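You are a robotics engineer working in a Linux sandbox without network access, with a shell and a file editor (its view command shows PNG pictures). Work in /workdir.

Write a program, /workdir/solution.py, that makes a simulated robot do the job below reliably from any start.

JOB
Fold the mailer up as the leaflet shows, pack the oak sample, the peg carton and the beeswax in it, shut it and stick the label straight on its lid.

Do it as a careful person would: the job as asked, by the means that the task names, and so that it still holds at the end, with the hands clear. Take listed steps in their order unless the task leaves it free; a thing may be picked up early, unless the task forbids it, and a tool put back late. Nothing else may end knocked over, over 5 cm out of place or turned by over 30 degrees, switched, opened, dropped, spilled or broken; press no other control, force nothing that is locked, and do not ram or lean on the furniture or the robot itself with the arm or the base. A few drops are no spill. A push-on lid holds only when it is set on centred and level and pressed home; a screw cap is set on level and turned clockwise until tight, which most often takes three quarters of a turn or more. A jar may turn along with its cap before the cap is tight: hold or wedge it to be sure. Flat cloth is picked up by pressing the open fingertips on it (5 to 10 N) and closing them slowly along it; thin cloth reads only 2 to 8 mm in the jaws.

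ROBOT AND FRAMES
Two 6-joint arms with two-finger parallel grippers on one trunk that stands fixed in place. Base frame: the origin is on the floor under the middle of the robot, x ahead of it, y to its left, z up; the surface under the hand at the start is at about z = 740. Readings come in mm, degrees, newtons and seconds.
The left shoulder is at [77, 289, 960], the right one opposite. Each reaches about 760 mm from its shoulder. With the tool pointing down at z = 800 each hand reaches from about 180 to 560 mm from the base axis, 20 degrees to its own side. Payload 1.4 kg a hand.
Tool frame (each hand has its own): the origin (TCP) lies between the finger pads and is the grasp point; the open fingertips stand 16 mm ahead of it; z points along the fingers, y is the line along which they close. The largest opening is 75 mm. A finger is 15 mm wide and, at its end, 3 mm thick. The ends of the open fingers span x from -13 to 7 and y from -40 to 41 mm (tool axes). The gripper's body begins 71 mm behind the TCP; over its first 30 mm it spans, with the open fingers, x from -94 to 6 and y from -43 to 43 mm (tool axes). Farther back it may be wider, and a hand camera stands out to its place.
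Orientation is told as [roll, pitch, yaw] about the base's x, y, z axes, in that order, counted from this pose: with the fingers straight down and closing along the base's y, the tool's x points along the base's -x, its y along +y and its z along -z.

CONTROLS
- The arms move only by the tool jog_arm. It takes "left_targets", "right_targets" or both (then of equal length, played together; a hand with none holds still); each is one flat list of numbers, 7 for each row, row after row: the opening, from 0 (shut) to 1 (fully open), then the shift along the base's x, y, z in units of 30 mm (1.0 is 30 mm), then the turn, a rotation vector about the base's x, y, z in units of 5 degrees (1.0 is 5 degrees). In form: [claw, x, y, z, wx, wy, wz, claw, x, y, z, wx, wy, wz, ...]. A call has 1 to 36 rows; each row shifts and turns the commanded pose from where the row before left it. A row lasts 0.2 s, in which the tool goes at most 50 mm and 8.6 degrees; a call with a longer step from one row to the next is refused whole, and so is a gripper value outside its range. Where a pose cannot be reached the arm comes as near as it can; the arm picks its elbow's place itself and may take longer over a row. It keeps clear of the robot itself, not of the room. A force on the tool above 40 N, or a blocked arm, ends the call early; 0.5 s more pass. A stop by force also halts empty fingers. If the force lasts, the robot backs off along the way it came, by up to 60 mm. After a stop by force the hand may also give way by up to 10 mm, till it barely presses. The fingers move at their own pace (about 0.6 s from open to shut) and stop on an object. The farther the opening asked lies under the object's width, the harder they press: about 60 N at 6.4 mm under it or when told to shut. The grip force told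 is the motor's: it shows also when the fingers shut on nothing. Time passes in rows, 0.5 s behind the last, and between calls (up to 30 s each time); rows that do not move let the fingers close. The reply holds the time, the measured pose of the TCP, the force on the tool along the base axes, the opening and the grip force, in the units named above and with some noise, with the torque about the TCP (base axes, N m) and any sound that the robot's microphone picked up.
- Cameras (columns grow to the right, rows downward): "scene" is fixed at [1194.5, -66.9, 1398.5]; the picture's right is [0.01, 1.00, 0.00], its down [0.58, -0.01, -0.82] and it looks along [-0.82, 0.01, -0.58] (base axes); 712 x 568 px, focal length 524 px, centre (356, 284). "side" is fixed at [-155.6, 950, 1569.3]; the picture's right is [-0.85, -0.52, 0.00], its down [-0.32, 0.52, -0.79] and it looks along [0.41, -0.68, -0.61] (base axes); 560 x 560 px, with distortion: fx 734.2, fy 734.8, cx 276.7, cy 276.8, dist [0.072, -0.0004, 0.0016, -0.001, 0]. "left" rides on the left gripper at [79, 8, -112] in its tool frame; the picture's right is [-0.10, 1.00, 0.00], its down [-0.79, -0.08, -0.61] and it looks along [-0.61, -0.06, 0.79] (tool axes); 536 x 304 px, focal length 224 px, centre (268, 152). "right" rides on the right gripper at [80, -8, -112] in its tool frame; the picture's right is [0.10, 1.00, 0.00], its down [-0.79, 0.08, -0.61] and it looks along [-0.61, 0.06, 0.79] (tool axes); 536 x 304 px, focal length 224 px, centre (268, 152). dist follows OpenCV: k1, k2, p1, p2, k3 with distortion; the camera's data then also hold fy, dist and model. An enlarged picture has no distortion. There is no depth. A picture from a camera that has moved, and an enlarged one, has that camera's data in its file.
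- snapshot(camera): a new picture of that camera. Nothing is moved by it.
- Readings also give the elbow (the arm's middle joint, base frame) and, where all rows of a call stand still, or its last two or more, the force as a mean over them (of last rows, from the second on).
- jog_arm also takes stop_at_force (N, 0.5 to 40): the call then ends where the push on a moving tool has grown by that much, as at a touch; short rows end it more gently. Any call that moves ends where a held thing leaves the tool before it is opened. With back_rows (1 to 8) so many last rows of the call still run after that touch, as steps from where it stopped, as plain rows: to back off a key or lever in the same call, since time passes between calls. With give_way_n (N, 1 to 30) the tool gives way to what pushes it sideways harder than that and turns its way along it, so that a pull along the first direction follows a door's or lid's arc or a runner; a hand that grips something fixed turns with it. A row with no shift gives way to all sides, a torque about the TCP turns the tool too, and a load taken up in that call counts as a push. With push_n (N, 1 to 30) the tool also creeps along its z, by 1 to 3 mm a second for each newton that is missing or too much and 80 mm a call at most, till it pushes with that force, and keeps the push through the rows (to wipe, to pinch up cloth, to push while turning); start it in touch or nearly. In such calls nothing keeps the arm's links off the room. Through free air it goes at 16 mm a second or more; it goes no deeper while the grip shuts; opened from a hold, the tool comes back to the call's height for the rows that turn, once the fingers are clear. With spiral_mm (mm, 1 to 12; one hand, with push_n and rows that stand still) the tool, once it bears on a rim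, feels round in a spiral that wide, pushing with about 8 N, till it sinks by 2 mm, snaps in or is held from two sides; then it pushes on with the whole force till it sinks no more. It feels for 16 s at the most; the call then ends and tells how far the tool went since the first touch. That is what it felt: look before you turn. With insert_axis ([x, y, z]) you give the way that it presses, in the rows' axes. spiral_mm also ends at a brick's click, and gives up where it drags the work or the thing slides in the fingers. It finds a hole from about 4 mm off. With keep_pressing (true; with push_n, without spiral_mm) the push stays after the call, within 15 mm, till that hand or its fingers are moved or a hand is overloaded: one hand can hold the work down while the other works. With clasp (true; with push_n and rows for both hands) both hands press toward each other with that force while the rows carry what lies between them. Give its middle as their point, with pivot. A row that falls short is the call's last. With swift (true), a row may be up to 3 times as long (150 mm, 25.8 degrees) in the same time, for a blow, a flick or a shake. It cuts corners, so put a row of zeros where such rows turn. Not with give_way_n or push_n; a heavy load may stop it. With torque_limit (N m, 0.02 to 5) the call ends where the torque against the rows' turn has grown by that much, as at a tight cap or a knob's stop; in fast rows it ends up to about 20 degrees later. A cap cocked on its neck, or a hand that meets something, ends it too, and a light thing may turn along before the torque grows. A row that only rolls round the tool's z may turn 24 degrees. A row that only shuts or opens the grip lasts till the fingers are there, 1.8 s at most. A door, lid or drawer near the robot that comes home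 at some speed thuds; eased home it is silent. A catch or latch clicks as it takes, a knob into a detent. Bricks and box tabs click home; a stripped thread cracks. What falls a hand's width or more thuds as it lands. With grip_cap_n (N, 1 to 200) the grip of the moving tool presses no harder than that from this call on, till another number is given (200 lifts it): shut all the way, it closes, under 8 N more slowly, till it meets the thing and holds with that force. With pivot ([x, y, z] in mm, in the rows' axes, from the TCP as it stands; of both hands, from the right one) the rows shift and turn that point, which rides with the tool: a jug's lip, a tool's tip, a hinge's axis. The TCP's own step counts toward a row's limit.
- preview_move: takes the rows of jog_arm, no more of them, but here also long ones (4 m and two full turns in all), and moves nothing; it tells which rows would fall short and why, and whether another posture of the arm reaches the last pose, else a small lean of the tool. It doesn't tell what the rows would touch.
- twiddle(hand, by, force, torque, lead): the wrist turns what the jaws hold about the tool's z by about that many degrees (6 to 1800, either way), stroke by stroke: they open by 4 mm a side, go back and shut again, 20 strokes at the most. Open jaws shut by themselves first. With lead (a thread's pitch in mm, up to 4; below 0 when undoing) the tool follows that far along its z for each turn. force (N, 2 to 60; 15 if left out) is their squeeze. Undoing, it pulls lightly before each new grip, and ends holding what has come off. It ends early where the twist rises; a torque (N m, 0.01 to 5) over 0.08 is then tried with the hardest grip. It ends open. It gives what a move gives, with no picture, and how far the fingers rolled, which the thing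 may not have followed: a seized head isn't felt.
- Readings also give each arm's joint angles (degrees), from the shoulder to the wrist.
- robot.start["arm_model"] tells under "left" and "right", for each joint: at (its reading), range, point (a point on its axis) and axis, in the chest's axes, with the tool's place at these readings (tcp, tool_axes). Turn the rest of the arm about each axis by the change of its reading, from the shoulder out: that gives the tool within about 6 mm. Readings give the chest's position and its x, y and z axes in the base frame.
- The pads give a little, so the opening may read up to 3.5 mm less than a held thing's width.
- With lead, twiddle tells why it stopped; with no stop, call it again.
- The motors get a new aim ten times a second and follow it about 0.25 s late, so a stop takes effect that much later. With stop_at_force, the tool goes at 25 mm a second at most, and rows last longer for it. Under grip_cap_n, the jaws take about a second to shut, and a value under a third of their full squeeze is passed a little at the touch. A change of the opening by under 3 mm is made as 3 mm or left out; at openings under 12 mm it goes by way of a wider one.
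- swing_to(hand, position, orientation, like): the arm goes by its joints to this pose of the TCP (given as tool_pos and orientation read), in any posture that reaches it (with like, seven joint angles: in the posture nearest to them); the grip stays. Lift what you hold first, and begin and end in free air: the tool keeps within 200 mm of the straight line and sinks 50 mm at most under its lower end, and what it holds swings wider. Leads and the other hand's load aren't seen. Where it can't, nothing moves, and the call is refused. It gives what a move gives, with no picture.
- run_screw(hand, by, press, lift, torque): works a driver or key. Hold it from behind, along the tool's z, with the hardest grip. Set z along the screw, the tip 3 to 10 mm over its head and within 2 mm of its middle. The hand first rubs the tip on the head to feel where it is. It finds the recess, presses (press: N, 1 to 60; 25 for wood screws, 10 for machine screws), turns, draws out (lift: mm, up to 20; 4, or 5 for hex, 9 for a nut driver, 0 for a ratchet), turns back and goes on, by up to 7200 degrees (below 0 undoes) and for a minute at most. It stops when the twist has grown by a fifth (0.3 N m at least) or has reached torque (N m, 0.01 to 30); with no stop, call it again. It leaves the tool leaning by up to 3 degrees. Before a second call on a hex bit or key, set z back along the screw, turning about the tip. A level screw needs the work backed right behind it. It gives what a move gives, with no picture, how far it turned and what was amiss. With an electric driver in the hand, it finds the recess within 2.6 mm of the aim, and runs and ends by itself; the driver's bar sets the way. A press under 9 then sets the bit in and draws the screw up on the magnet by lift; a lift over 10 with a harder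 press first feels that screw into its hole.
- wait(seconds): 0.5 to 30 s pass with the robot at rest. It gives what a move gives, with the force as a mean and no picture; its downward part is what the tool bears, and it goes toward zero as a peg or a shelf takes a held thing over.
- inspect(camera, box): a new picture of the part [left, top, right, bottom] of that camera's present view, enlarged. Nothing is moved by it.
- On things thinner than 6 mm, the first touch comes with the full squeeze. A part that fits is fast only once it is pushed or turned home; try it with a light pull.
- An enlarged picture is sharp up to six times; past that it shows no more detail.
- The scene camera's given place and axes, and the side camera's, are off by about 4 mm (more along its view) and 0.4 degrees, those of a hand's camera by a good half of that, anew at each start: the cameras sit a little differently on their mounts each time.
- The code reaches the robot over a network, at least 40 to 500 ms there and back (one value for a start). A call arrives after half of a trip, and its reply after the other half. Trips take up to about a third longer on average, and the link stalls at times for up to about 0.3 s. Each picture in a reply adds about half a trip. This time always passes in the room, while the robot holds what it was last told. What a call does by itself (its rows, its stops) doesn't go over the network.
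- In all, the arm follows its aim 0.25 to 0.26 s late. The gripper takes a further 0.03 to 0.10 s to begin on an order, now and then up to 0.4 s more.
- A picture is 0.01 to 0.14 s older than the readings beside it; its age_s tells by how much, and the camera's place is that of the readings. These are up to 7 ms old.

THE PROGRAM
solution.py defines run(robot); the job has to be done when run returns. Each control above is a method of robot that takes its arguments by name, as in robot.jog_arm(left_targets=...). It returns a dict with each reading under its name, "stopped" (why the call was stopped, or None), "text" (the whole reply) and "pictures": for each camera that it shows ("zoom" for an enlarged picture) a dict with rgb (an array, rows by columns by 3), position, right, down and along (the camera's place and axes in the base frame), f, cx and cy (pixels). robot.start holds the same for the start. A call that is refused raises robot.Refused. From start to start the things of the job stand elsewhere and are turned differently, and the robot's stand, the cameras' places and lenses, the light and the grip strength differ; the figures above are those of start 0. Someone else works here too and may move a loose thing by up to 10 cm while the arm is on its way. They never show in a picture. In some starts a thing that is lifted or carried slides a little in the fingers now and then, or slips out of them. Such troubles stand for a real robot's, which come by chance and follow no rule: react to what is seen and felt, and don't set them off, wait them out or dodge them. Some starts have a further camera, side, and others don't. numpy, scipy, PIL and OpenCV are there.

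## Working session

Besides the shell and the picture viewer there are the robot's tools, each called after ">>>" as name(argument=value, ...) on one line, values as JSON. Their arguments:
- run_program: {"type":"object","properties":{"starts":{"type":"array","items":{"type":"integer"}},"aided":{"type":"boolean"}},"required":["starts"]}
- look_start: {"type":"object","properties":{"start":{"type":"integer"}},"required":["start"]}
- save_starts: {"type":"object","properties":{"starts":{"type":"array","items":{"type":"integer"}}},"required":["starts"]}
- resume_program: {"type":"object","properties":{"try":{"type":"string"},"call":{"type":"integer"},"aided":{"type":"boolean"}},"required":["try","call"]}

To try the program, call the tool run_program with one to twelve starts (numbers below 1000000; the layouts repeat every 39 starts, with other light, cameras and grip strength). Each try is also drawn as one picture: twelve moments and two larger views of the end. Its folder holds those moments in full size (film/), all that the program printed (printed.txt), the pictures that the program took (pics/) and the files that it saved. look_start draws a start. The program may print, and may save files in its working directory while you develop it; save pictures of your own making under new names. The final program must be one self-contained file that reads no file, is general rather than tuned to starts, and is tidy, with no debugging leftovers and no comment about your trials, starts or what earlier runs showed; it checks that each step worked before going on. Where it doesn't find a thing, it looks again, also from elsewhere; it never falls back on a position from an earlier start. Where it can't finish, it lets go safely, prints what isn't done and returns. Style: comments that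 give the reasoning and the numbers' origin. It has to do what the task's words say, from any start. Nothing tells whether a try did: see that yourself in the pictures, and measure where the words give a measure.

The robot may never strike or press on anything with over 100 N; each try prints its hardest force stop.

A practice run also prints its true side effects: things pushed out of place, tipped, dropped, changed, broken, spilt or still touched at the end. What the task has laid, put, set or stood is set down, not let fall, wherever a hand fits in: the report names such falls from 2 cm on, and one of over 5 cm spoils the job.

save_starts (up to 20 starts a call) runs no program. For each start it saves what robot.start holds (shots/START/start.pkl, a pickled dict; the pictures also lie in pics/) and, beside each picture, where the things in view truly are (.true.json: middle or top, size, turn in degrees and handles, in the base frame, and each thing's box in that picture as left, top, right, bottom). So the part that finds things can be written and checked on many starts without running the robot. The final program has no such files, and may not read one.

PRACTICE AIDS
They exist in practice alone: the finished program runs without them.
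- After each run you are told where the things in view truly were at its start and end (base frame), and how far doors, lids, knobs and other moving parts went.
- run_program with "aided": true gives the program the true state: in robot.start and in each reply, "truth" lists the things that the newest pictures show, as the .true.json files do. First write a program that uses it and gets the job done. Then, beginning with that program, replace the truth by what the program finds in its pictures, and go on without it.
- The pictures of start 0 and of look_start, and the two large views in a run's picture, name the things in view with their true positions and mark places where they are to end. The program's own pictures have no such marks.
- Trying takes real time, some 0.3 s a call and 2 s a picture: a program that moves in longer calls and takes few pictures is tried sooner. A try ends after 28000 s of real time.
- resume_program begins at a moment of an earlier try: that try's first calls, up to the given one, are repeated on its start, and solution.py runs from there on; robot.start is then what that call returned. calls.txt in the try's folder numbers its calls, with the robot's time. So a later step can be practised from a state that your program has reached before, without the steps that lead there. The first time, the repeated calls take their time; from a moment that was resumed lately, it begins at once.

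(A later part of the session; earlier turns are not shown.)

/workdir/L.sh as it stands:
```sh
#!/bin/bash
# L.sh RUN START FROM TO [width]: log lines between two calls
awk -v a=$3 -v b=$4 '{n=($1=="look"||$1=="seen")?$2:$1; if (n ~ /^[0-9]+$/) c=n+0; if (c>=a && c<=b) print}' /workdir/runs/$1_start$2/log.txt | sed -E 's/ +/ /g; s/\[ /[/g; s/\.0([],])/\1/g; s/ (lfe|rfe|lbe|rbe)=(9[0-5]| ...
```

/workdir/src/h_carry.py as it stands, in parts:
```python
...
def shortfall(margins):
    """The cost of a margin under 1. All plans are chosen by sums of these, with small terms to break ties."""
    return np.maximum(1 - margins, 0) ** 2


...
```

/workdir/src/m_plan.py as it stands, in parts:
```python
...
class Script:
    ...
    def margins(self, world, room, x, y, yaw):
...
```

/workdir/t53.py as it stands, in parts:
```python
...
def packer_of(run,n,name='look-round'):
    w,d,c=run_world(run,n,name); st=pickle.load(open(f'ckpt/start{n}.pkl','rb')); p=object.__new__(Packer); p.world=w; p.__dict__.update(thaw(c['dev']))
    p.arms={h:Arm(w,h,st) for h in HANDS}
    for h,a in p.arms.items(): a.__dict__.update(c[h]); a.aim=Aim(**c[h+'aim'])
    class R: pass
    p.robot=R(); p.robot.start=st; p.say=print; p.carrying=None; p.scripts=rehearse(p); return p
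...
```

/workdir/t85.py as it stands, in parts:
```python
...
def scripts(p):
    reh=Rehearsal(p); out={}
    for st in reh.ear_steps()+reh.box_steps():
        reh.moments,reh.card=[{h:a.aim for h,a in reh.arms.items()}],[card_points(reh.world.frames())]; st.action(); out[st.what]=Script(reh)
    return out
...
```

```bash
cd /workdir && grep -n "lies\|==" runs/081_start273/log.txt | cut -c1-900 | head -20; ./L.sh 081 273 340 470 190 | head -70
```

```text
28:lies {'fold the right back ear': array([ 396.7, -131.7, -104.1]), 'fold the right front ear': array([ 396.7, -131.7, -104.1]), 'fold the left front ear': array([ 396.7, -131.7, -104.1]), 'fold the left back ear': array([333.1, -99.9, -94.3]), 'crease the right flap': array([333.1, -99.9, -94.3]), 'crease the left flap': array([333.1, -99.9, -94.3]), 'crease the front wall': array([333.1, -99.9, -94.3]), 'raise the walls and roll the right side': array([333.1, -99.9, -94.3]), 'roll the left side': array([333.1, -99.9, -94.3]), 'lid': array([389.9,   0.2, -90.1])}
29:== look round done at call 27 t=56
41:== make room done at call 78 t=121
56:== fold the right back ear done at call 133 t=196
69:== fold the right front ear done at call 172 t=253
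81:== fold the left front ear done at call 215 t=316
136:== fold the left back ear done at call 274 t=395
163:== crease the right flap done at call 296 t=434
191:== crease the left flap done at call 319 t=473
232:== crease the front wall done at call 357 t=533
342 t=514 pinched: r [89 -35 59] err[0 -1 -1] w1.9 g60 F[1 1 3] M=327,-98,741,-95,0 low=20 row=19 fw=70
348 t=524 front 94: r [90 -30 0] err[1 -1 0] w1.9 g60 F[1 -7 12] M=327,-98,742,-95,0 row=19 fw=92 low=19
 look 350 435/543 [327.1 -101.4 -95.3] fr=93 ro=20 lo=21 | M=327,-98,742,-95,0 row=19 fw=92 low=19
 look 356 498/653 [326.8 -100.7 -95.4] fr=49 ro=20 lo=21 | M=327,-98,742,-95,0 low=19 row=19
== crease the front wall done at call 357 t=533
361 t=542 pinched: r [88 106 46] err[0 0 1] w1.9 g60 F[1 -3 2] M=327,-97,742,-95,0 row=19 low=19
362 t=544 back 32: r [90 -14 0] err[1 -1 0] w1.9 g60 F[-1 4 0] M=327,-97,741,-96,0 row=19 bw=32 low=19
 look 364 255/406 [326.6 -100.2 -95.6] fr=49 ba=33 ro=20 lo=21 | M=327,-97,741,-96,0 row=19 bw=32 low=19
367 t=552 pinched: l [-89 74 63] err[-1 -1 -1] w1.9 g60 F[-5 -6 1] M=327,-97,741,-96,0 row=19 low=19 bw=32
373 t=563 back 63: l [-91 17 -2] err[-2 -1 -2] w1.9 g60 F[3 3 7] M=327,-97,741,-96,0 low=19 bw=63 row=19
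 look 375 198/312 [327.1 -100. -95.7] fr=49 ba=63 ro=20 lo=21 | M=327,-97,741,-96,0 low=19 bw=63 row=19
377 t=569 bent: r [69 178 66] err[1 1 1] w0.0 g46 F[-1 0 3] l [-89 17 -1] err[-1 0 -1] w1.9 g60 F[2 3 5] M=327,-97,741,-95,0 low=19 li=-64 bw=63
 look 381 223/346 [327.3 -100.2 -95.3] fr=49 ba=64 li=-34 ro=20 lo=21 | M=327,-97,741,-95,0 low=19 bw=63 row=19
385 t=583 pinched: r [88 40 63] err[0 -1 1] w1.9 g60 F[3 -5 1] M=327,-97,741,-95,0 low=19 row=19 bw=63
 391 ["right hand out of reach, approached as far as the arm can: row 10 (row 10: the arm would meet the robot's body; short by 5.0 mm and 2.0 degrees)", ('stops so far', '1, the hardest at 
392 t=594 back 94: r [91 27 3] err[2 -2 3] w2.1 g60 F[2 -3 13] M=327,-97,741,-95,0 row=19 bw=85 low=19
 look 394 180/283 [326.2 -100.7 -95.6] fr=49 ba=86 li=-34 ro=20 lo=21 | M=327,-97,741,-95,0 row=19 bw=85 low=19
398 t=600 landed: l [-86 35 68] err[0 -1 1] w68.2 g0 F[0 2 19] M=327,-97,741,-95,0 row=19 low=19 bw=85
403 t=608 alone: l [-86 28 65] err[0 -9 -2] w68.1 g0 F[-1 -1 18] M=329,-98,741,-94,0 low=19 bw=92 row=19
 look 405 233/339 [328.9 -99.9 -94.4] fr=49 ba=92 li=-28 ro=20 lo=21 | M=329,-98,741,-94,0 low=19 bw=92 row=19
410 t=618 pinched: r [90 -57 66] err[1 1 1] w2.1 g60 F[2 -1 2] M=329,-98,741,-94,0 low=19 row=19 fw=49
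411 t=620 front: r [91 -6 46] err[3 6 1] w2.9 g5 F[1 -6 3] M=330,-99,741,-94,0 row=18 low=19 fw=92
413 t=623 up: r [92 -7 45] err[3 5 1] w1.9 g60 F[1 -3 13] M=331,-99,741,-94,0 row=18 low=19 fw=92
414 t=625 both: l [-86 -8 64] err[0 -11 -3] w68.2 g0 F[-1 1 23] M=331,-99,741,-94,0 row=18 low=19 fw=92
418 t=631 alone: l [-86 -8 64] err[0 -11 -2] w68.2 g0 F[0 0 24] M=331,-99,741,-94,0 low=19 fw=92 bw=92
419 t=632 closed: l [-86 -7 64] err[0 -10 -2] w63.1 g0 F[-1 1 25] M=331,-99,741,-94,0 low=19 fw=92 bw=81
420 t=634 spread: l [-86 -7 65] err[0 -10 -2] w69.8 g0 F[-1 -1 25] M=331,-99,741,-94,0 low=19 fw=89 bw=78
 look 422 261/391 [330.6 -100.7 -93.6] fr=89 ba=81 li=-33 ro=20 lo=21 | M=331,-99,741,-94,0 low=19 fw=88 bw=78
423 t=636 spread: l [-88 -9 64] err[-1 -12 -2] w61.5 g0 F[-1 2 24] M=331,-99,741,-94,0 low=19 fw=92 bw=77
 look 425 221/359 [329.9 -98.9 -93.4] fr=92 ba=78 li=-32 ro=20 lo=21 | M=331,-99,741,-94,0 low=19 fw=92 bw=77
426 t=637 spread: l [-103 -60 49] err[-17 -63 -18] w53.7 g1 F[-2 -2 9] M=332,-98,750,-94,5 lfe=55 low=19 fw=49 row=18
 look 428 26/405 [332.5 -95.2 -94.3] fr=38 ba=57 li=-32 ro=20 lo=21 | M=333,-91,750,-97,6 lfe=18 low=14 fw=39 row=18
 look 428 56/394 [333.4 -79.1 -90.6] fr=56 ba=49 li=-34 ro=20 lo=21 | M=333,-91,750,-97,6 lfe=18 low=14 fw=39 row=18
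 look 428 59/359 [327.4 -54.8 -97.3] fr=65 ba=49 li=-33 ro=20 lo=21 | M=333,-91,750,-97,6 lfe=18 low=14 fw=39 row=18
 look 428 55/367 [329.3 -55.2 -96.4] fr=62 ba=49 li=-32 ro=20 lo=21 | M=333,-91,750,-97,6 lfe=18 low=14 fw=39 row=18
 look 428 66/392 [324.2 -77.7 -98.5] fr=65 ba=49 li=-33 ro=20 lo=21 | M=333,-91,750,-97,6 lfe=18 low=14 fw=39 row=18
TROUBLE raise the walls and roll the right side the back wall has slipped
 look 435 289/561 [333.1 -93.8 -97.6] fr=40 ba=44 li=-31 ro=18 lo=21 | M=333,-91,741,-97,0 row=17 low=15 lfe=40
way [31. 27.]
440 t=662 pinched: l [-88 64 66] err[0 1 1] w1.9 g60 F[2 2 0] M=333,-92,742,-97,0 low=15 bw=42 li=-29 lfe=40 fw=42
441 t=663 dragged: l [-87 60 65] err[-2 2 0] w1.9 g60 F[1 2 0] M=334,-95,742,-94,0 low=15 bw=42 li=-29 lfe=40 fw=42
 look 448 284/518 [333.6 -99.6 -94.6] fr=40 ba=44 li=-31 ro=18 lo=21 | M=333,-96,741,-94,0 row=17 low=15 lfe=40
450 t=678 pinched: l [-90 63 64] err[-1 0 -2] w1.9 g60 F[0 -1 1] M=333,-96,742,-94,0 low=15 bw=42 row=17 li=-29
451 t=680 back 63: l [-91 18 -2] err[-2 0 -2] w1.9 g60 F[2 3 6] M=333,-96,741,-94,0 low=15 bw=61 lfe=40 row=17
 look 453 186/334 [333.9 -99.4 -94.3] fr=40 ba=63 li=-31 ro=18 lo=21 | M=333,-96,741,-94,0 low=15 bw=61 lfe=40 row=17
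456 t=688 pinched: r [89 42 63] err[0 0 0] w2.1 g61 F[0 0 3] M=333,-96,741,-94,0 low=15 row=17 bw=61
 462 ["right hand out of reach, approached as far as the arm can: row 12 (row 12: the arm would meet the robot's body; short by 5.0 mm and 2.0 degrees)", ('stops so far', '1, the hardest at 
463 t=699 back 94: r [89 28 2] err[1 -1 2] w2.1 g60 F[1 -1 10] M=334,-96,742,-94,0 row=17 bw=86 low=15
 look 465 79/249 [331.3 -88.9 -96.2] fr=40 ba=90 li=-31 ro=18 lo=21 | M=334,-96,742,-94,0 row=17 bw=86 low=15
469 t=705 landed: l [-108 4 24] err[-22 -33 -43] w68.4 g0 F[0 1 0] M=334,-96,741,-94,0 low=15 lfe=30 row=17 bw=86
```

```bash
cd /workdir && cat src/j_fold.py
```

```text
# ---------------------------------------------------------------- folding the box
# Places on the card come from the blank's outline. A hand's bearing and lean are those at which its joints stay in
# range and its wide fingers clear the card and the other hand. A crease yields to about 1.25 N mm for each mm of its
# length; over their levers, that gives the forces. Expected angles follow from the spring-back, 0.55 (bend - 8).

TOWARD = {"back": 1, "front": -1}
# A point on the cut edge of each panel that has to come up off the table.
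EDGES = {"back ear": (144, 88), "front ear": (144, -88), "outer": (235.3, 0)}
# `done` tells whether a step has worked; after a mishap, the creases may be anywhere in `ranges`.
Step = namedtuple("Step", "what action done ranges")


def wall_ranges(back, front):
    """The walls may be anywhere from these angles on; the lid is still straight, or it has been bent back."""
    states = [(angle, lid) for angle in steps(back, 95, 3) for lid in (0, -32)]
    return {("back", "lid"): np.array(states), "front": (front, 95)}


WALLS = wall_ranges(35, 40)


def roll_ranges(hand):
    """A side flap is still straight, or it has been rolled and has sprung back more or less."""
    states = [(angle, 0, 0) for angle in range(0, 61, 5)] + [(angle,) * 3 for angle in range(30, 91, 5)]
    return {(f"{hand} outer", f"{hand} top", f"{hand} inner"): np.array(states)}


class Folder(Pusher):
    def past(self, crease, least):
        return self.angle(crease) > least

    def locked(self, hand):
        """Whether tabs have clicked since this side was curled."""
        return self.clicks > self.curled.get(hand, np.inf)

    def pad(self, hand, crease, angle, overlap, along=0.0, across=0.0):
        """The outer finger's pad on the cut edge of an ear or side flap; from 35 degrees on it slips behind it."""
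        frame = self.panel(hand, "right " + crease, {"right " + crease: angle})
        lean = np.interp(angle, (10, 60), (18 if crease == "outer" else 8, 27))
        overlap = np.interp(angle, (35, 70), (overlap, 10))
        return hooked(frame, EDGES[crease], -X, -90, (lean, 0), (0, -16, 16.3), overlap, along, across, 32)

    def take_edge(self, hand, ear):
        """Brings the pad to bear on the edge, as low as the table lets it. Returns the crease's angle, and how far
        the pad reaches under the edge. 3.5 N give it enough friction; at twice that it would pop over at once."""
        rest = self.angle(f"{hand} {ear}")
        overlap = np.clip(apply(self.panel(hand, "right " + ear), (*EDGES[ear], 0))[2], 0, 10)
        on = self.pad(hand, ear, rest, overlap)
        clear, down = on.moved(shift(overlap / 2 - 0.5)).but(40), -3 * Z * (overlap < 10)
        self.move(hand, clear.moved(shift(z=5)), speed=80, within=1)
        self.press(hand, clear.but(force=down), speed=30, rest=1)
        self.press(hand, on.but(force=down / 3 - 3.5 * X), speed=30, rest=1); self.show("edge", hand)
        return rest, overlap

    def fold_ear(self, hand, ear):
        """Folds an ear flat on its wall, from where it springs back upright. The pad's friction lifts a flat edge only
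        till it pops over, at some 20 degrees; but the crease then keeps it a few mm up, and the pad gets a better hold.
        The other hand holds the floor down in line with the push, or the blank would turn about it."""
        name = f"{hand} {ear}"
        self.hold(OTHER[hand], *(((70, 37), 0, (30, -2)) if ear == "back ear" else ((76, -39), 0, (33, 2))))
        over = self.pad(hand, ear, 0, 0).but(40).moved(shift(4, 0, 25))
        self.move(hand, over.moved(shift(z=85)))
        for tries in range(8):
            self.move(hand, over)
            self.survey({name: (0, 100)}, 1, [hand])
            rest, overlap = self.take_edge(hand, ear)
            top = 174 if overlap > 2.8 else 26 + 3 * tries
            path = [self.pad(hand, ear, a, overlap, np.interp(a, (30, 75), (3.5, 0)), 1.2)
                    for a in steps(rest, top, 10)[1:]]
            self.press(hand, *path[:2], speed=50)
            self.press(hand, *path[2:], *[self.pad(hand, ear, top, 10, 0, 4)] * (top > 90), speed=70, rest=1); self.show("top", hand)
            if top < 90:
                self.move(hand, path[-1].but(40, NOTHING).moved(shift(14, 0, 5)))
                self.world.expect(name, rest + 3, 4)
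                continue
            back = [self.pad(hand, ear, a, 10) for a in steps(top, 82, 25)]
            self.press(hand, *back, back[-1].moved(shift(15)), speed=170)
            self.move(hand, over.moved(shift(25, 0, 60)))
            # From here the crossbar may hide a front ear, so it is checked from the side.
            self.park(hand)
            self.world.expect(name, 93, 4)
            self.survey({name: (0, 100)}, 1, [hand])
            if self.angle(name) > 80:
                return self.let_go(OTHER[hand])
            self.move(hand, over.moved(shift(z=85)))
        raise Hindered(f"the {name} did not come up")

    def crease_flap(self, hand):
        """A side flap is too stiff for the pad's friction. The other hand lifts the blank by the ear next to it, so
        that the pad gets well under the flap's edge, and sets it down again."""
        other, ear = OTHER[hand], self.angle(f"{hand} front ear")

        def holding(angle, height=0.0, force=0.0):
            corner = apply(hinge("left front ear", angle), (-133, -100, CARD / 2))
            jaws = aim(corner, -90, (angle - 90, 0), 0, -force * Z, (0, 0, 10))
            # The blank tips about its far corner, the line from the wing to the tuck flap, 377 mm from the ear.
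            return jaws.moved(spin(unit((-71, 84, 0)), np.degrees(height / 377), (141, 214, 0)))

        self.stand_by(hand)
        self.pinch(other, holding(104).moved(shift(0.8 * (ear - 104))), 200)
        self.press(other, holding(112), holding(112, 40, -1), speed=80, rest=1); self.show("lifted", other)
        on = self.pad(hand, "outer", 17, 13).moved(shift(5))
        self.move(hand, on.but(44).moved(shift(6, 0, 50)), on.but(44).moved(shift(6)), within=2)
        self.press(hand, on.but(force=-3 * X), speed=40, rest=1); self.show("edge", hand)
        self.play({other: self.placed(other, [holding(112), holding(112, 0, 8)]),
                   hand: self.placed(hand, [self.pad(hand, "outer", 22, 13, 3, 1.2)])}, 50, 1); self.show("down", hand, other)
        up = [self.pad(hand, "outer", a, 13, np.interp(a, (30, 75), (3, 0)), 1.2) for a in steps(22, 60, 10)[1:]]
        self.press(hand, *up, speed=70, rest=1)
        self.show("top", hand, other)
        back = [self.pad(hand, "outer", a, 13) for a in steps(60, 20)]
        self.press(hand, *back, back[-1].but(44).moved(shift(8)), speed=120)
        self.stand_by(hand)
        self.press(other, holding(102, 0, 4), speed=100)
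        self.unpinch(other)
        self.park(hand)
        self.world.expect(f"{hand} outer", 24, 4)
        self.survey({f"{hand} outer": (0, 40), f"{hand} front ear": (80, 105)}, 8)

    def pinching(self, wall, angle, lean, width=0.0, press=0.0, turn=0.0):
        """The jaws round the corner of an ear; they push toward the wall's crease (`press`) and round it (`turn`)."""
        s = TOWARD[wall]
        point = apply(hinge(wall, angle), (88.5, s * 106, 44.5))
        radius = unit((point - (0, s * 59, CARD / 2)) * (0, 1, 1))
        return aim(point, -90, (0, lean), width, turn * np.cross(s * X, radius) - press * radius, (0, 0, 10))

    def raise_front(self, hand):
        """Sets the front wall upright by its ear. The lid leaves no room to turn the hand with it, so the ear turns
        between jaws that barely press."""
        rest = self.angle("front")

        def pinching(angle):
            turn = np.interp(angle, (rest - 10, 10 + 1.8 * rest), (0, 5.5))
            return self.pinching("front", angle, np.interp(angle, (rest, 91), (-24, -12)), 0, 0, turn)

        self.pinch(hand, pinching(rest), 4)
        self.press(hand, *[pinching(a) for a in steps(rest, 95, 10)], speed=60); self.show("front", hand)
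        self.press(hand, pinching(95), rest=3, grip_cap_n=200)
        self.press(hand, pinching(95).but(force=4 * Y - 12 * Z), rest=1); self.show("up", hand)
        self.world.expect("front", 90, 3)

    def stroke(self, hand, wall, last, lean):
        """Turns a wall on to `last` degrees by a firm grip on its ear, taken with the given lean, and keeps hold of it.
        The hand turns with the wall and presses down beside the crease, so that the blank needs no other hold. The
        wrist follows for only some 35 degrees, so the hands take turns."""
        first, s = self.angle(wall), TOWARD[wall]

        def turned(angle, force, torque=300.0):
            tool = self.pinching(wall, first, lean).moved(hinge(wall, angle - first)).tool
            return Aim(tool, 0, -force * Z, apply(inverse(tool), (88.5, s * (59 - torque / force), 0)))

        self.pinch(hand, self.pinching(wall, first, lean), 200)
        if self.arms[OTHER[hand]].aim.width == 0:
            self.press(hand, turned(first, 4, 150), speed=60)
            self.unpinch(OTHER[hand])
        self.press(hand, *[turned(a, np.interp(a, (30, 90), (4, 10))) for a in steps(first, last, 8)[1:]], rest=1)
        self.show(f"{wall} {last}", hand)
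        self.world.expect(wall, last - 1, 2)
        self.survey({wall: (last - 15, last + 5)}, 8)

    def crease_front(self):
        """Takes the front wall upright once, so that it rests half way up and one hand can raise it later."""
        if self.angle("front") < 20:
            self.stroke("right", "front", 33, -5)
        self.stroke("left", "front", 70, -16)
        self.stroke("right", "front", 94, -20)
        self.unpinch("right")
        self.world.expect("front", 45, 4)
        self.survey({"front": (20, 70)}, 6)

    def bend_lid_back(self, hand):
        """A straight lid would stand in the hands' way once the back wall is upright; so it is bent outward."""
        def pushing(angle, force):
            frame = self.panel(hand, "lid", {"lid": angle})
            return touch(apply(frame, (68, 215, CARD)), -frame[:3, 2], -34, (16, -26), 0, -force * frame[:3, 2])

        near = pushing(0, 0).moved(shift(y=-20))
        self.move(hand, near.moved(shift(60, -30, 20)), near)
        self.press(hand, *[pushing(a, 2) for a in steps(0, -66)], speed=80, rest=1); self.show("bent", hand, OTHER[hand])
        self.press(hand, *[pushing(a, 0) for a in steps(-66, -15)], near, near.moved(shift(60, -30, 0)), speed=170)
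        self.park(hand)
        self.world.expect("lid", -32, 4)
        self.survey({"lid": (-50, 5), "back": (50, 70)}, 6)

    def astride(self, tilt, force=0.0, height=66.7, swing=0.0, share=0.0):
        """The open fingers on the top edges of both ears, or with a tilt on the back one alone; the front one bears a
        `share` of the force. They bear only 5 mm within the floor's edge and push inward a little, lest the blank tip;
        an ear yields to 3.7 N."""
        level = aim((86.5, 0, height), 0, (20, 0), 68, at=(-0.7, 0, 16.3))
        tilted = level.moved(spin(Z, swing, (86.5, 36.5, 0)) @ spin(-X, tilt, (0, 36.5, height)))
        return Aim(tilted.tool, 68, -force * (Z + X / 11.5), (-0.7, 73 * share - 36.5, 16.3))

    def close_walls(self, hand):
        """The other hand takes over the back wall and then the front wall, so that this one is free for the roll."""
        other, down = OTHER[hand], self.astride(9)
        self.move(other, down.moved(shift(20, -10, 50)), down.moved(shift(z=8)), within=1.5)
        self.press(other, down, self.astride(9, 16), speed=40, rest=1); self.show("landed", other)
        self.unpinch(hand); self.show("alone", other)
        self.survey(WALLS, 4)
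        # The fingertip may slip off either side of the ear's edge.
        for swing in (0, 3, -3):
            self.require(self.angle("back") > 80, "the back wall has slipped")
            self.press(other, self.astride(9, 16, swing=swing), speed=30)
            self.raise_front(hand)
            path = [self.astride(0, 16 + 13 * share, swing=swing, share=share) for share in np.linspace(0, 0.46, 4)]
            self.press(other, *path, speed=30, rest=1); self.show("both", other)
            self.unpinch(hand); self.show("alone", other)
            if self.square_walls(other, path[-1]):
                return
        raise Hindered("the front wall did not stay up")

    def square_walls(self, hand, hold):
        """The roll only goes in between walls at 85 to 90.5 degrees: lower, their ears rise into its way, and against
        their stops they lean in by 2. So the fingers draw them to the stops by friction, and then give 7.5 mm back."""
        # Under 60 mm, a finger that slides on its ear gets on the cut corner.
        self.press(hand, hold.but(63), rest=1); self.show("closed", hand)
        hold = hold.but(70.5)
        for _ in range(4):
            # Where the ears have yielded to one side, so much less is pushed that way.
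            aside = self.lag(hand)[0]
            hold = hold.but(force=hold.force - np.clip(0.25 * aside, -1.5, 1.5) * (abs(aside) > 3) * X)
            self.press(hand, hold, rest=1); self.show("spread", hand)
            self.survey(WALLS, 4)
            back, front = min(self.angle("back"), 90), self.angle("front")
            if min(back, front) < 78 or 87.7 < front < 90.1 and back > 86:
                break
            # A degree of a wall is 1.15 mm at its top, and takes about 0.4 N along the ears.
            excess = 1.15 * (177 - back - front)
            hold = hold.but(hold.width - excess * (excess > 3), hold.force - 0.4 * np.clip(front - back, -4, 4) * Y)
        return min(back, front) > 83

    def rolled(self, hand, outer, top, inner):
        return self.panel(hand, "right inner", {"right outer": outer, "right top": top, "right inner": inner})

    def curl(self, hand):
        """Takes a side flap up and over the ears with the back of the inner finger, which ends inside the box."""
        def pushing(outer, top, inner, force):
            frame = self.rolled(hand, outer, top, inner)
            lean = blend(outer + top + inner - 90, (0, 66, 90, 180), (24, 20, 20, 0), (-6, -18, -18, -8))
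            point = apply(frame, (np.interp(inner, (0, 90), (221, 211)), -19, 0))
            width = OPEN if top < 90 else (np.interp(inner, (60, 90), (101, 96)) - point[0]) / cos(lean[0])
            return touch(point, frame[:3, 2], -90, lean, width, force * frame[:3, 2], 1)

        def lifting(outer, force):
            width = np.interp(outer, (45, 90), (10, OPEN))
            return hooked(self.rolled(hand, outer, 0, 0), (235.3, -12), -X, -90, (24, -6), (0, width / 2 + 4.5, 16.3),
                          14, force * np.interp(outer, (40, 75), (1.5, 0)), force, width)

        rest, bent = self.angle(f"{hand} outer"), self.angle(f"{hand} top") + self.angle(f"{hand} inner") - 90
        if bent < -50:
            near = lifting(rest, 0).moved(shift(8))
            self.move(hand, near.moved(shift(10, 0, 40)), near, within=2)
            self.press(hand, *[lifting(a, np.interp(a, (rest, 85), (0.5, 1.3))) for a in steps(rest, 90)], speed=70); self.show("upright", hand)
            self.check_hold(OTHER[hand])
            self.press(hand, *[pushing(90, a, 0, 2.5) for a in steps(15, 90)], speed=70); self.show("level", hand)
        else:
            # A roll that has sprung open would land on the ears, unless the outer finger first sets its wall upright.
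            astride = pushing(90, 90, 0, 0).moved(shift(-4, 0, 6))
            path = [astride.but(force=-3 * X).moved(hinge("right outer", a - 90)) for a in steps(rest - 8, 90, 8)]
            near = path[0].but(force=NOTHING)
            self.move(hand, near.drawn_back(50).moved(shift(z=40)), near.drawn_back(50), near, within=2)
            self.press(hand, *path); self.show("upright again", hand)
        self.press(hand, *[pushing(90, 90, a, 3) for a in steps(0, 45, 10)[1:]]); self.show("45", hand)
        self.press(hand, *[pushing(90, 90, a, np.interp(a, (45, 80), (3, 0))) for a in steps(45, 72, 10)[1:]]); self.show("72", hand)

    def squeeze_side(self, hand):
        """Shuts the jaws on the outer and inner wall, and then draws the inner one down till its tabs are in their
        slots. Both walls with the ears between them are 10 mm thick. Returns how far the mailer may have moved."""
        def jaws(lean, height=31, down=3):
            return aim((88.5, -19, height), -90, (lean, -8), 0, -down * Z)

        # The tabs scrape on the floor. Rolling the squeezing hand outward lifts the inner wall by the 2 mm they need.
        slid = 3
        for lean, grip in ((0, 18), (13, 25), (13, 200), (0, 200), (13, 200), (0, 200)):
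            self.press(hand, jaws(lean), rest=5, grip_cap_n=grip); self.show(f"pinched {lean}", hand)
            slid = max(slid, 2 * abs(self.lag(hand)[0]))
            if self.arms[hand].width < 11 or slid > 20:
                break
        if 6 < self.arms[hand].width < 11:
            # The jaws make no small changes, so the light, sliding grip is reached by way of the hardest.
            self.press(hand, jaws(0), rest=2, grip_cap_n=200)
            self.press(hand, jaws(0), rest=3, grip_cap_n=8)
            self.press(hand, jaws(-5, 26, 18), speed=25, rest=2); self.show("drawn down", hand)
            if not self.locked(hand):
                self.rock(OTHER[hand])
        self.press(hand, jaws(0, 22, 0), speed=100, rest=1)
        self.press(hand, jaws(0, 22, 0).but(32), rest=3, grip_cap_n=200); self.show("opened", hand)
        self.move(hand, aim((89.7, -19, 35), -90, (0, -8), 32), aim((89.7, -34, 114), -90, (0, -8), 32))
        return slid

    def rock(self, hand):
        """The hand that holds the walls sways them, which frees a roll that has caught on the corner of one."""
        hold = self.own(hand)
        sways = [hold.but(force=hold.force + push * Y) for push in (-2.5, -2.5, 2.5, 2.5, 0)]
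        self.press(hand, *sways, speed=15, rest=1); self.show("rocked", hand, OTHER[hand])

    def roll_side(self, hand):
        """Each of the two tabs clicks as it takes. Till then only friction holds the roll, and it may spring open."""
        (creases,) = roll_ranges(hand)
        for _ in range(4):
            if self.angle(creases[0]) < 80:
                self.curled[hand] = self.clicks
                self.curl(hand)
            else:
                self.move(hand, *[aim((89.7, -19, z), -90, (0, -8), 32) for z in (110, 31)], within=2)
            slid = self.squeeze_side(hand)
            for crease in creases:
                self.world.expect(crease, 90, 0.5)
            self.survey(() if self.locked(hand) else roll_ranges(hand), slid, [hand])
            if self.angle(creases[0]) > 80:
                # A push on the wall's top, 72 mm up, sends the tabs home.
                down = aim((87, 0, 72), -90, (0, -8), 0)
                self.move(hand, down.moved(shift(z=25)), down.moved(shift(z=7)), within=1.5)
                self.press(hand, down.but(force=-13 * Z), speed=30, rest=2); self.show("home", hand)
                if not self.locked(hand):
                    self.rock(OTHER[hand])
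                self.press(hand, down, speed=100)
                if self.locked(hand):
                    for crease in creases:
                        self.world.expect(crease, 90, 0.5)
                    return self.park(hand)
                self.move(hand, down.moved(shift(10, -20, 50)).but(OPEN))
                self.survey(roll_ranges(hand), 8, [hand])
            self.check_hold(OTHER[hand])
        raise Hindered(f"the {hand} tabs did not click home")

    def hold_side(self, hand, on, force):
        """Presses on the top of a side, which is only 10 mm wide. After a slip, the next try is 2 mm off that edge."""
        on = on.moved(shift(self.offsets[hand]))
        self.move(hand, on.moved(shift(10, 0, 42)), on.moved(shift(z=8)), within=1.5)
        self.press(hand, on, on.but(force=force), rest=1); self.show("steady", hand)
        u, _, z = self.lag(hand)
        self.offsets[hand] -= 2 * np.sign(u) * (z < -15)
        self.check_hold(hand)

    def check_hold(self, hand):
        """Fingertips that press with 20 N sink by 30 mm once nothing bears them."""
        self.require(self.lag(hand)[2] > -15, "the fingertips have slipped off the wall")

    def raise_walls(self):
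        """Raises the back and front walls, and locks them with the right side's roll."""
        if self.past("back", 75) and self.past("front", 75):
            # An unlocked roll keeps them nearly upright by its friction.
            self.hold_side("left", self.astride(0, share=0.46), (-2, 0, -22))
        else:
            if self.angle("back") < 20:
                self.stroke("right", "back", 32, -6)
            self.stroke("left", "back", 63, -6)
            if self.angle("lid") > -22:
                self.bend_lid_back("right")
            self.stroke("right", "back", 94, -6)
            self.close_walls("right")
        self.roll_side("right")
        self.let_go("left")
        self.survey()

    def roll_left(self):
        # The wall's top is right over the floor's edge; only a push toward the middle keeps the box from tipping.
        self.hold_side("right", self.astride(0, height=73, share=0.46), (-6, 0, -22))
        self.roll_side("left")
        self.let_go("right")
        self.survey()

    def drag(self, goal):
        """Takes the mailer to a lie by an upright ear or a rolled side wall, or by the front wall once the lid hangs
        over the sides. Of the handles that are in reach all the way, the stiffest is taken."""
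        changes, choices = [lying(lie) @ inverse(self.world.floor()) for lie in self.clear_way(goal)], []
        for hand in HANDS:
            if self.locked("left") and self.past("lid", -18):
                handles = [(aim((45, -59, 44), 0, (15, -10)), CARD)]
            elif self.angle(f"{hand} inner") > 80:
                handles = [(aim((89.7, -19, 45), -90, (0, -8)), 12)]
            else:
                handles = [(self.pinching(wall, self.angle(wall), -5 - 0.3 * self.angle(wall)), CARD)
                           for wall in TOWARD if self.angle(f"{hand} {wall} ear") > 80]
            for handle, thickness in handles:
                tool = self.placed(hand, [handle])[0].tool
                margin = self.hand_margins(hand, np.array([np.eye(4), *changes]) @ tool, self.room.feeder(), 34).min()
                choices.append((min(margin, 1) + thickness / 50 + min(margin, 3) / 100, hand, handle, thickness))
        _, hand, handle, thickness = max(choices, key=lambda choice: choice[0])
        self.stand_by(OTHER[hand])
        self.pinch(hand, handle, 200 if thickness == CARD else 25, thickness)
        self.insist(hand, [self.arms[hand].aim.moved(change).but(force=-1 * Z) for change in changes], speed=60); self.show("dragged", hand)
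        self.world.reset(self.world.at["mailer"], goal, (3, 3, 1.5))
        self.unpinch(hand)
        self.park(*HANDS)
        self.survey((), 20)

    def bend(self, what, action, crease, least, ranges):
        """A step that is done when a crease rests past `least` degrees."""
        return Step(what, action, partial(self.past, crease, least), ranges)

    def ear_steps(self):
        """The left back ear comes last: like the walls after it, it needs the blank near the robot."""
        ears = ("right", "back ear"), ("right", "front ear"), ("left", "front ear"), ("left", "back ear")
        return [self.bend(f"fold the {hand} {ear}", partial(self.fold_ear, hand, ear), f"{hand} {ear}", 80,
                          {f"{hand} {ear}": (0, 100)}) for hand, ear in ears]

    def box_steps(self):
        return [*(self.bend(f"crease the {hand} flap", partial(self.crease_flap, hand), f"{hand} outer", 14,
                            {f"{hand} outer": (0, 40)}) for hand in ("right", "left")),
                self.bend("crease the front wall", self.crease_front, "front", 38, {"front": (0, 70)}),
                Step("raise the walls and roll the right side", self.raise_walls, partial(self.locked, "right"),
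                     {**wall_ranges(0, 20), **roll_ranges("right")}),
                Step("roll the left side", self.roll_left, partial(self.locked, "left"), roll_ranges("left"))]
```

```bash
cd /workdir && cat src/i_push.py
```

```text
# ---------------------------------------------------------------- bringing the mailer within reach
# A lie is the mailer's x, y and yaw. In the plans for pushes, places and turns are complex numbers.

# Where the blank's friction acts and its radius of gyration, from the area of its panels.
FRICTION_MIDDLE, FRICTION_RADIUS = 50j, 165.0
LIE_SCALE = np.array([1, 1, np.radians(FRICTION_RADIUS)])
# Edges of the right half that a fingertip can push on, with their inward normals.
PUSH_SITES = [(236, -1), (207 + 54j, -1j), (207 - 54j, 1j), (45 - 127.5j, 1j), (144 - 86j, -1),
              (144 + 86j, -1), (141 + 197j, -1), (131 + 117.5j, -0.47 - 0.88j), (77 + 268j, -1), (40 + 305j, -1j)]
PUSH_SITES += [(-np.conj(site), -np.conj(normal)) for site, normal in PUSH_SITES]
# The fingertip's friction on the edge allows a slant of 18 degrees.
PUSHES = np.array([(site, normal, normal * heading(slant), travel) for site, normal in PUSH_SITES
                   for slant in (-18, 0, 18) for travel in (10, 18, 28, 40, 54, 70, 88, 108)])
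# The fingertips' middle comes down this far from an edge: 7 mm for their size, 12 for what both may be off.
RUN_UP = 19.0


def lying(lie):
    return shift(lie[0], lie[1], TABLE) @ spin(Z, lie[2])


def pushed(site, force, travel):
    """The blank's shift and turn, in its own frame, while a fingertip that sticks at `site` travels so far."""
    rate = (np.conj(site - FRICTION_MIDDLE) * force).imag / FRICTION_RADIUS ** 2 + 1e-9
    turn = np.exp(1j * rate * travel / np.abs(force + 1j * rate * (site - FRICTION_MIDDLE)))
    return (force - 1j * rate * FRICTION_MIDDLE) * (turn - 1) / (1j * rate), turn


def apart(place, turn, lie):
    """About how far the blank's points are from where they would be in a lie."""
    return np.hypot(np.abs(place - flat(lie) + (turn - heading(lie[2])) * FRICTION_MIDDLE),
                    FRICTION_RADIUS * np.angle(turn / heading(lie[2])))


class Pusher(Carrier):
    def lie(self):
        return self.world.x[self.world.at["mailer"]]

    def short_of(self, goal):
        change = goal - self.lie()
        return np.r_[change[:2], (change[2] + 180) % 360 - 180]

    def clear_way(self, goal):
        """The lies on the shortest way to a goal, through a lattice of 12 mm and 3 degrees. A way counts the longer,
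        the nearer than 14 mm the card comes to anything."""
        change = self.short_of(goal)
        axes = [np.arange(min(end, 0) // step - n, max(end, 0) // step + n + 1) * step
                for end, step, n in zip(change, (12, 12, 3), (8, 5, 6))]
        lies = self.lie() + np.r_[[NOTHING, change], np.stack(np.meshgrid(*axes), -1).reshape(-1, 3) + 0.01]
        card = card_points(panel_frames(shift(z=TABLE), self.world.angles()))[::4]
        points = solid(flat(lies)[:, None] + heading(lies[:, 2:]) * flat(card), card[:, 2])
        clear = self.room.clearance(points, self.room.feeder() + self.room.boxes(self.room.goods)).min(1)
        toll = 1 + (np.maximum(14 - clear, 0) / 3) ** 2
        tree = KDTree(lies * LIE_SCALE)
        links = tree.sparse_distance_matrix(tree, 27, output_type="coo_matrix")
        links.data *= toll[links.row] + toll[links.col]
        following, way = dijkstra(links, indices=1, return_predecessors=True)[1], [0]
        while way[-1] != 1:
            way.append(following[way[-1]])
        self.say('way', np.round(clear[way]))
        return lies[way[1:]]

    def reach(self, hand, places):
        """By how many mm an upright hand's places on the table are within its reach (215 to 505 mm from the shoulder,
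        by the arm's model), clear of the crossbar, and out of the other arm's way."""
        distance = np.abs(places - flat(self.arms[hand].chain.points[0]))
        return np.min([505 - distance, distance - 215, places.real - 232, SIDE[hand] * places.imag + 90], 0)

    def next_push(self, goal):
        """How near to the goal the best series of pushes in a beam search gets, and its first push. A push counts
        as 8 mm, which is about what its outcome is off."""
        site, normal, force, travel = PUSHES.T
        # The hand is wider higher up, so it keeps farther from tall things.
        for_blank, for_hand = self.room.plan(8, 12), self.room.plan(32, 65)
        outline = flat(EDGE_POINT[EDGE_CUT][::7])
        place, turn = flat(self.lie()[None]), heading(self.lie()[2:])
        # What is too near already may stay so, but get no nearer.
        least = min(for_blank(place + turn * outline).min() - 1, 0)
        first, best = None, (np.inf, np.inf, None)
        for depth in range(7):
            p, r = place[:, None], turn[:, None]
            lies = [(p + r * step, r * spun) for step, spun in (pushed(site, force, travel.real * k) for k in (0.5, 1))]
            tips = np.array([p + r * (site - RUN_UP * normal)] + [p2 + r2 * (site - 7 * normal) for p2, r2 in lies])
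            fine = (np.max([self.reach(hand, tips).min(0) for hand in HANDS], 0) > 0) & (for_hand(tips).min(0) > 0)
            parent, action = np.nonzero(fine & (np.abs(lies[1][0].real - 360) < 105))
            fine = np.min([for_blank(p2[parent, action, None] + r2[parent, action, None] * outline).min(1)
                           for p2, r2 in lies], 0) >= least
            parent, action = parent[fine], action[fine]
            if len(parent) == 0:
                break
            place, turn = (part[parent, action] for part in lies[1])
            left = apart(place, turn, goal)
            # Of series that end alike, the one whose first push gains most is the least hurt by a surprise.
            first = np.c_[action, left] if first is None else first[parent]
            cost = np.maximum(left, 8) + 0.12 * first[:, 1] + 8 * depth
            order = np.argsort(cost)
            if cost[order[0]] < best[0]:
                best = cost[order[0]], left[order[0]], PUSHES[int(first[order[0], 0])]
            if left[order[0]] < 8:
                break
            ends = np.c_[place.real, place.imag, np.angle(turn) * FRICTION_RADIUS]
            kept = order[np.sort(thinned(ends[order], 14))[:120]]
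            place, turn, first = place[kept], turn[kept], first[kept]
        return best[1:]

    def stroke_along(self, tips, z, lean, down, lie):
        """Draws the shut fingertips along places at the height z, pressing `down`, and looks how near to the expected
        lie the blank has got. Sliding it takes about 2.5 N."""
        hand = max(HANDS, key=lambda hand: self.reach(hand, tips).min())
        # The camera points outward, as far as the wrist turns.
        camera = SIDE[hand] * max(90, SIDE[hand] * bearing(tips.mean() - flat(self.arms[hand].chain.points[0])) + 80)
        ways = np.gradient(tips) / np.abs(np.gradient(tips))
        path = [touch(solid(tip, z), -Z, camera, solid(lean, 0), 0, solid(2.5 * way, -down))
                for tip, way in zip(tips, ways)]
        start, end = path[0].but(force=NOTHING), path[-1].but(force=NOTHING).moved(shift(*solid(-6 * ways[-1], 4)))
        self.stand_by(OTHER[hand])
        self.travel(hand, start.moved(shift(z=5)), 95, within=2.5)
        self.push(50, 1, **{hand: [start.but(force=-(down + 1) * Z)]})
        self.push(60, 1, **{hand: path[1:]})
        self.go(**{hand: [end, end.moved(shift(z=110))]}); self.say(f'stroke {hand} {z} {tips[0]:.0f} -> {lie}')
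        self.world.reset(self.world.at["mailer"], lie, (3, 3, 1))
        self.survey((), 12 + abs(tips[-1] - tips[0]) / 3, (hand, "scene"))

    def push_blank(self, goal):
        """Flat card offers no grip, so it is pushed by its cut edges, one push for each look."""
        left, push = self.next_push(goal)
        if left > 25 and self.lie()[0] > 375:
            return self.draw_nearer()
        self.require(push is not None, "no edge of the blank can be pushed")
        (site, normal, force, travel), place, turn = push, flat(self.lie()), heading(self.lie()[2])
        step, spun = pushed(site, force, np.linspace(0, travel.real, 5))
        # The 4 degrees of lean keep the fingertip from riding up on the card.
        self.stroke_along(place + turn * np.r_[site - RUN_UP * normal, step + spun * (site - 7 * normal)], TABLE,
                          4 * turn * normal, 2, solid(place + turn * step[-1], bearing(turn * spun[-1])))

    def draw_nearer(self):
        """For a blank whose far edges are out of reach: fingertips pressed on it take it along, if only by jerks."""
        spots = flat(self.lie()) + heading(self.lie()[2]) * np.array([128, -128, 70, -70, 93j, -93j])
        tips = max((spot - np.linspace(0, 90, 4) for spot in spots),
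                   key=lambda tips: max(self.reach(hand, tips).min() for hand in HANDS))
        self.stroke_along(tips, TABLE + CARD, -6, 5, self.lie() - (70, 0, 0))
```

```bash
cd /workdir && export OMP_NUM_THREADS=1; grep -h "back 94\| landed\| alone" runs/08[01]_*/log.txt | sed -E 's/ +/ /g; s/\[ /[/g' | grep -oE "(back 94|landed|alone): [lr] \[[^]]*\] err\[[^]]*\]|bw=[0-9]+" | paste -sd' ' | sed 's/back 94/\nback 94/g' | cut -c1-200 | head -30; cat > t96.py <<'F'
from t53 import *
p=packer_of('081',273); np.set_printoptions(precision=2,suppress=True,linewidth=200)
k='raise the walls and roll the right side'
print('hand card bar table apart | L range, room, bar | R ...')
for lie in [(327,-98,-95),(333,-100,-94.3),(342,-128,-89),(340,-100,-94)]:
    m=p.scripts[k].margins(p.world,p.room,*lie); print(lie,m,shortfall(m).sum().round(2))
F
python3 t96.py; sed -n '/^def off_body/,/^class /p' src/g_room.py src/a_geo.py src/b_see.py | head -90
```

```text
back 94: r [89 26 -4] err[1 -3 -4] bw=92 landed: l [-87 31 64] err[0 -5 -3] bw=92 alone: l [-87 31 64] err[0 -5 -3] bw=92 alone: l [-86 -3 64] err[0 -6 -3] bw=92 
back 94: r [88 29 1] err[-1 0 1] bw=92 landed: l [-86 35 66] err[0 -2 -1] bw=92 alone: l [-86 35 66] err[0 -2 -1] bw=92 alone: l [-86 0 66] err[1 -3 -1] bw=92 
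back 94: r [89 28 0] err[1 -1 0] bw=92 landed: l [-85 37 67] err[1 0 1] bw=92 alone: l [-85 37 67] err[1 0 1] bw=92 alone: l [-84 3 67] err[2 0 0] bw=92 
back 94: r [90 30 0] err[2 1 0] bw=92 landed: l [-88 35 65] err[-2 -2 -2] bw=92 alone: l [-88 35 65] err[-2 -2 -2] bw=92 alone: l [-87 2 66] err[0 -1 -1] bw=92 
back 94: r [88 27 -1] err[-1 -2 -1] bw=92 landed: l [-85 35 66] err[2 -2 -1] alone: l [-85 35 66] err[2 -2 -1] bw=92 alone: l [-83 3 66] err[4 0 0] bw=92 
back 94: r [88 24 -2] err[-1 -5 -2] bw=92 landed: l [-86 35 67] err[0 -1 1] alone: l [-86 34 67] err[1 -2 1] bw=92 alone: l [-85 -1 68] err[2 -4 1] bw=92 
back 94: r [89 27 -3] err[0 -2 -3] bw=92 landed: l [-86 36 67] err[1 -1 0] bw=92 alone: l [-85 35 67] err[1 -1 0] bw=92 alone: l [-85 2 67] err[1 -1 1] bw=92 
back 94: r [89 26 -1] err[0 -3 -1] bw=92 landed: l [-86 32 64] err[0 -4 -2] bw=92 alone: l [-86 32 65] err[0 -4 -2] bw=92 alone: l [-86 -3 64] err[1 -6 -3] bw=92 
back 94: r [91 28 1] err[3 -1 1] bw=90 landed: l [-86 34 67] err[1 -3 0] alone: l [-86 32 66] err[1 -5 -1] bw=92 alone: l [-85 -3 66] err[1 -6 -1] bw=92 
back 94: r [90 26 1] err[2 -3 1] bw=88 landed: l [-87 35 67] err[0 -2 0] bw=88 alone: l [-87 31 65] err[0 -6 -2] bw=92 alone: l [-85 -4 65] err[1 -7 -2] bw=92 
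back 94: r [89 30 0] err[1 1 0] bw=92 landed: l [-86 37 66] err[0 1 0] alone: l [-86 37 66] err[0 1 0] bw=92 alone: l [-85 4 67] err[2 1 0] bw=92 
back 94: r [89 27 -2] err[1 -2 -2] bw=92 landed: l [-88 34 65] err[-2 -3 -1] alone: l [-88 34 65] err[-2 -3 -1] bw=92 alone: l [-88 0 65] err[-2 -3 -2] bw=92 
back 94: r [90 24 -2] err[2 -5 -2] bw=92 landed: l [-85 36 67] err[2 0 0] alone: l [-85 36 67] err[2 0 0] bw=92 alone: l [-86 2 65] err[1 0 -1] bw=92 
back 94: r [89 29 0] err[0 0 0] bw=92 landed: l [-86 35 65] err[1 -1 -2] alone: l [-86 35 65] err[1 -1 -1] bw=92 alone: l [-85 4 65] err[1 1 -1] bw=92 
back 94: r [90 26 -2] err[2 -3 -2] bw=90 landed: l [-85 37 69] err[2 1 2] bw=90 alone: l [-84 35 67] err[2 -2 1] bw=92 alone: l [-85 1 68] err[2 -2 1] bw=92 
back 94: r [91 27 3] err[2 -2 3] bw=85 landed: l [-86 35 68] err[0 -1 1] bw=85 alone: l [-86 28 65] err[0 -9 -2] bw=92 alone: l [-86 -8 64] err[0 -11 -2] bw=92 
back 94: r [89 28 2] err[1 -1 2] bw=86 landed: l [-108 4 24] err[-22 -33 -43] bw=86 alone: l [-109 3 23] err[-22 -33 -44] 
back 94: r [90 27 1] err[2 -2 1] bw=86 landed: l [-110 4 22] err[-23 -33 -45] bw=86 alone: l [-110 3 21] err[-23 -33 -45] 
back 94: r [90 26 -1] err[2 -3 -1] bw=92 landed: l [-86 36 66] err[1 -1 -1] alone: l [-86 36 66] err[1 -1 -1] bw=92 alone: l [-84 4 67] err[2 1 1] bw=92
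hand card bar table apart | L range, room, bar | R ...
(327, -98, -95) [ 3.8   1.17 -0.1   8.25  1.44  2.29 10.99  4.35  2.56  6.63  1.09] 1.21
(333, -100, -94.3) [ 3.38  0.87  0.24  8.25  1.44  2.14 10.75  4.5   2.64  6.54  1.28] 0.59
(342, -128, -89) [ 2.07  0.75  0.51  8.25  1.36  1.49 10.74  4.44  1.56  5.31  1.17] 0.31
(340, -100, -94) [ 3.1   0.27  0.68  8.25  1.45  1.98 10.22  4.62  2.77  6.51  1.53] 0.64
def off_body(points):
    """How far points are from the robot's crossbar and shoulders, as the pictures show these, less the 12 mm that
    the robot keeps the (open) hand off them."""
    shoulders = np.maximum(np.hypot(points[..., 0] - 60, np.abs(points[..., 1]) - 300) - 72, points[..., 2] - 1005)
    return np.minimum(outside(points, np.eye(4), (-60, -430, 700), (162, 430, 853)), shoulders)


def arms_apart(left, right):
    """The least distance between the arms, each given as poses and widths."""
    parts = []
    for hand, (tools, widths) in zip(HANDS, (left, right)):
        points = hand_points(tools, widths)[0][:, ::4]
        parts.append(np.hstack([points, postures(hand, tools)[1]]))
    radii = np.r_[np.full(points.shape[1], 5), ARM_RADII]
    return np.array([(cdist(*pair) - radii[:, None] - radii).min() for pair in zip(*parts)])


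def cells(places):
    """The indices of places on the table's grid."""
    cell = (places - TABLE_GRID[0, 0]) / CELL + 0.5 + 0.5j
    return tuple(np.clip(part, 0, n - 1).astype(int) for part, n in zip((cell.real, cell.imag), TABLE_GRID.shape))


class Plan:
```

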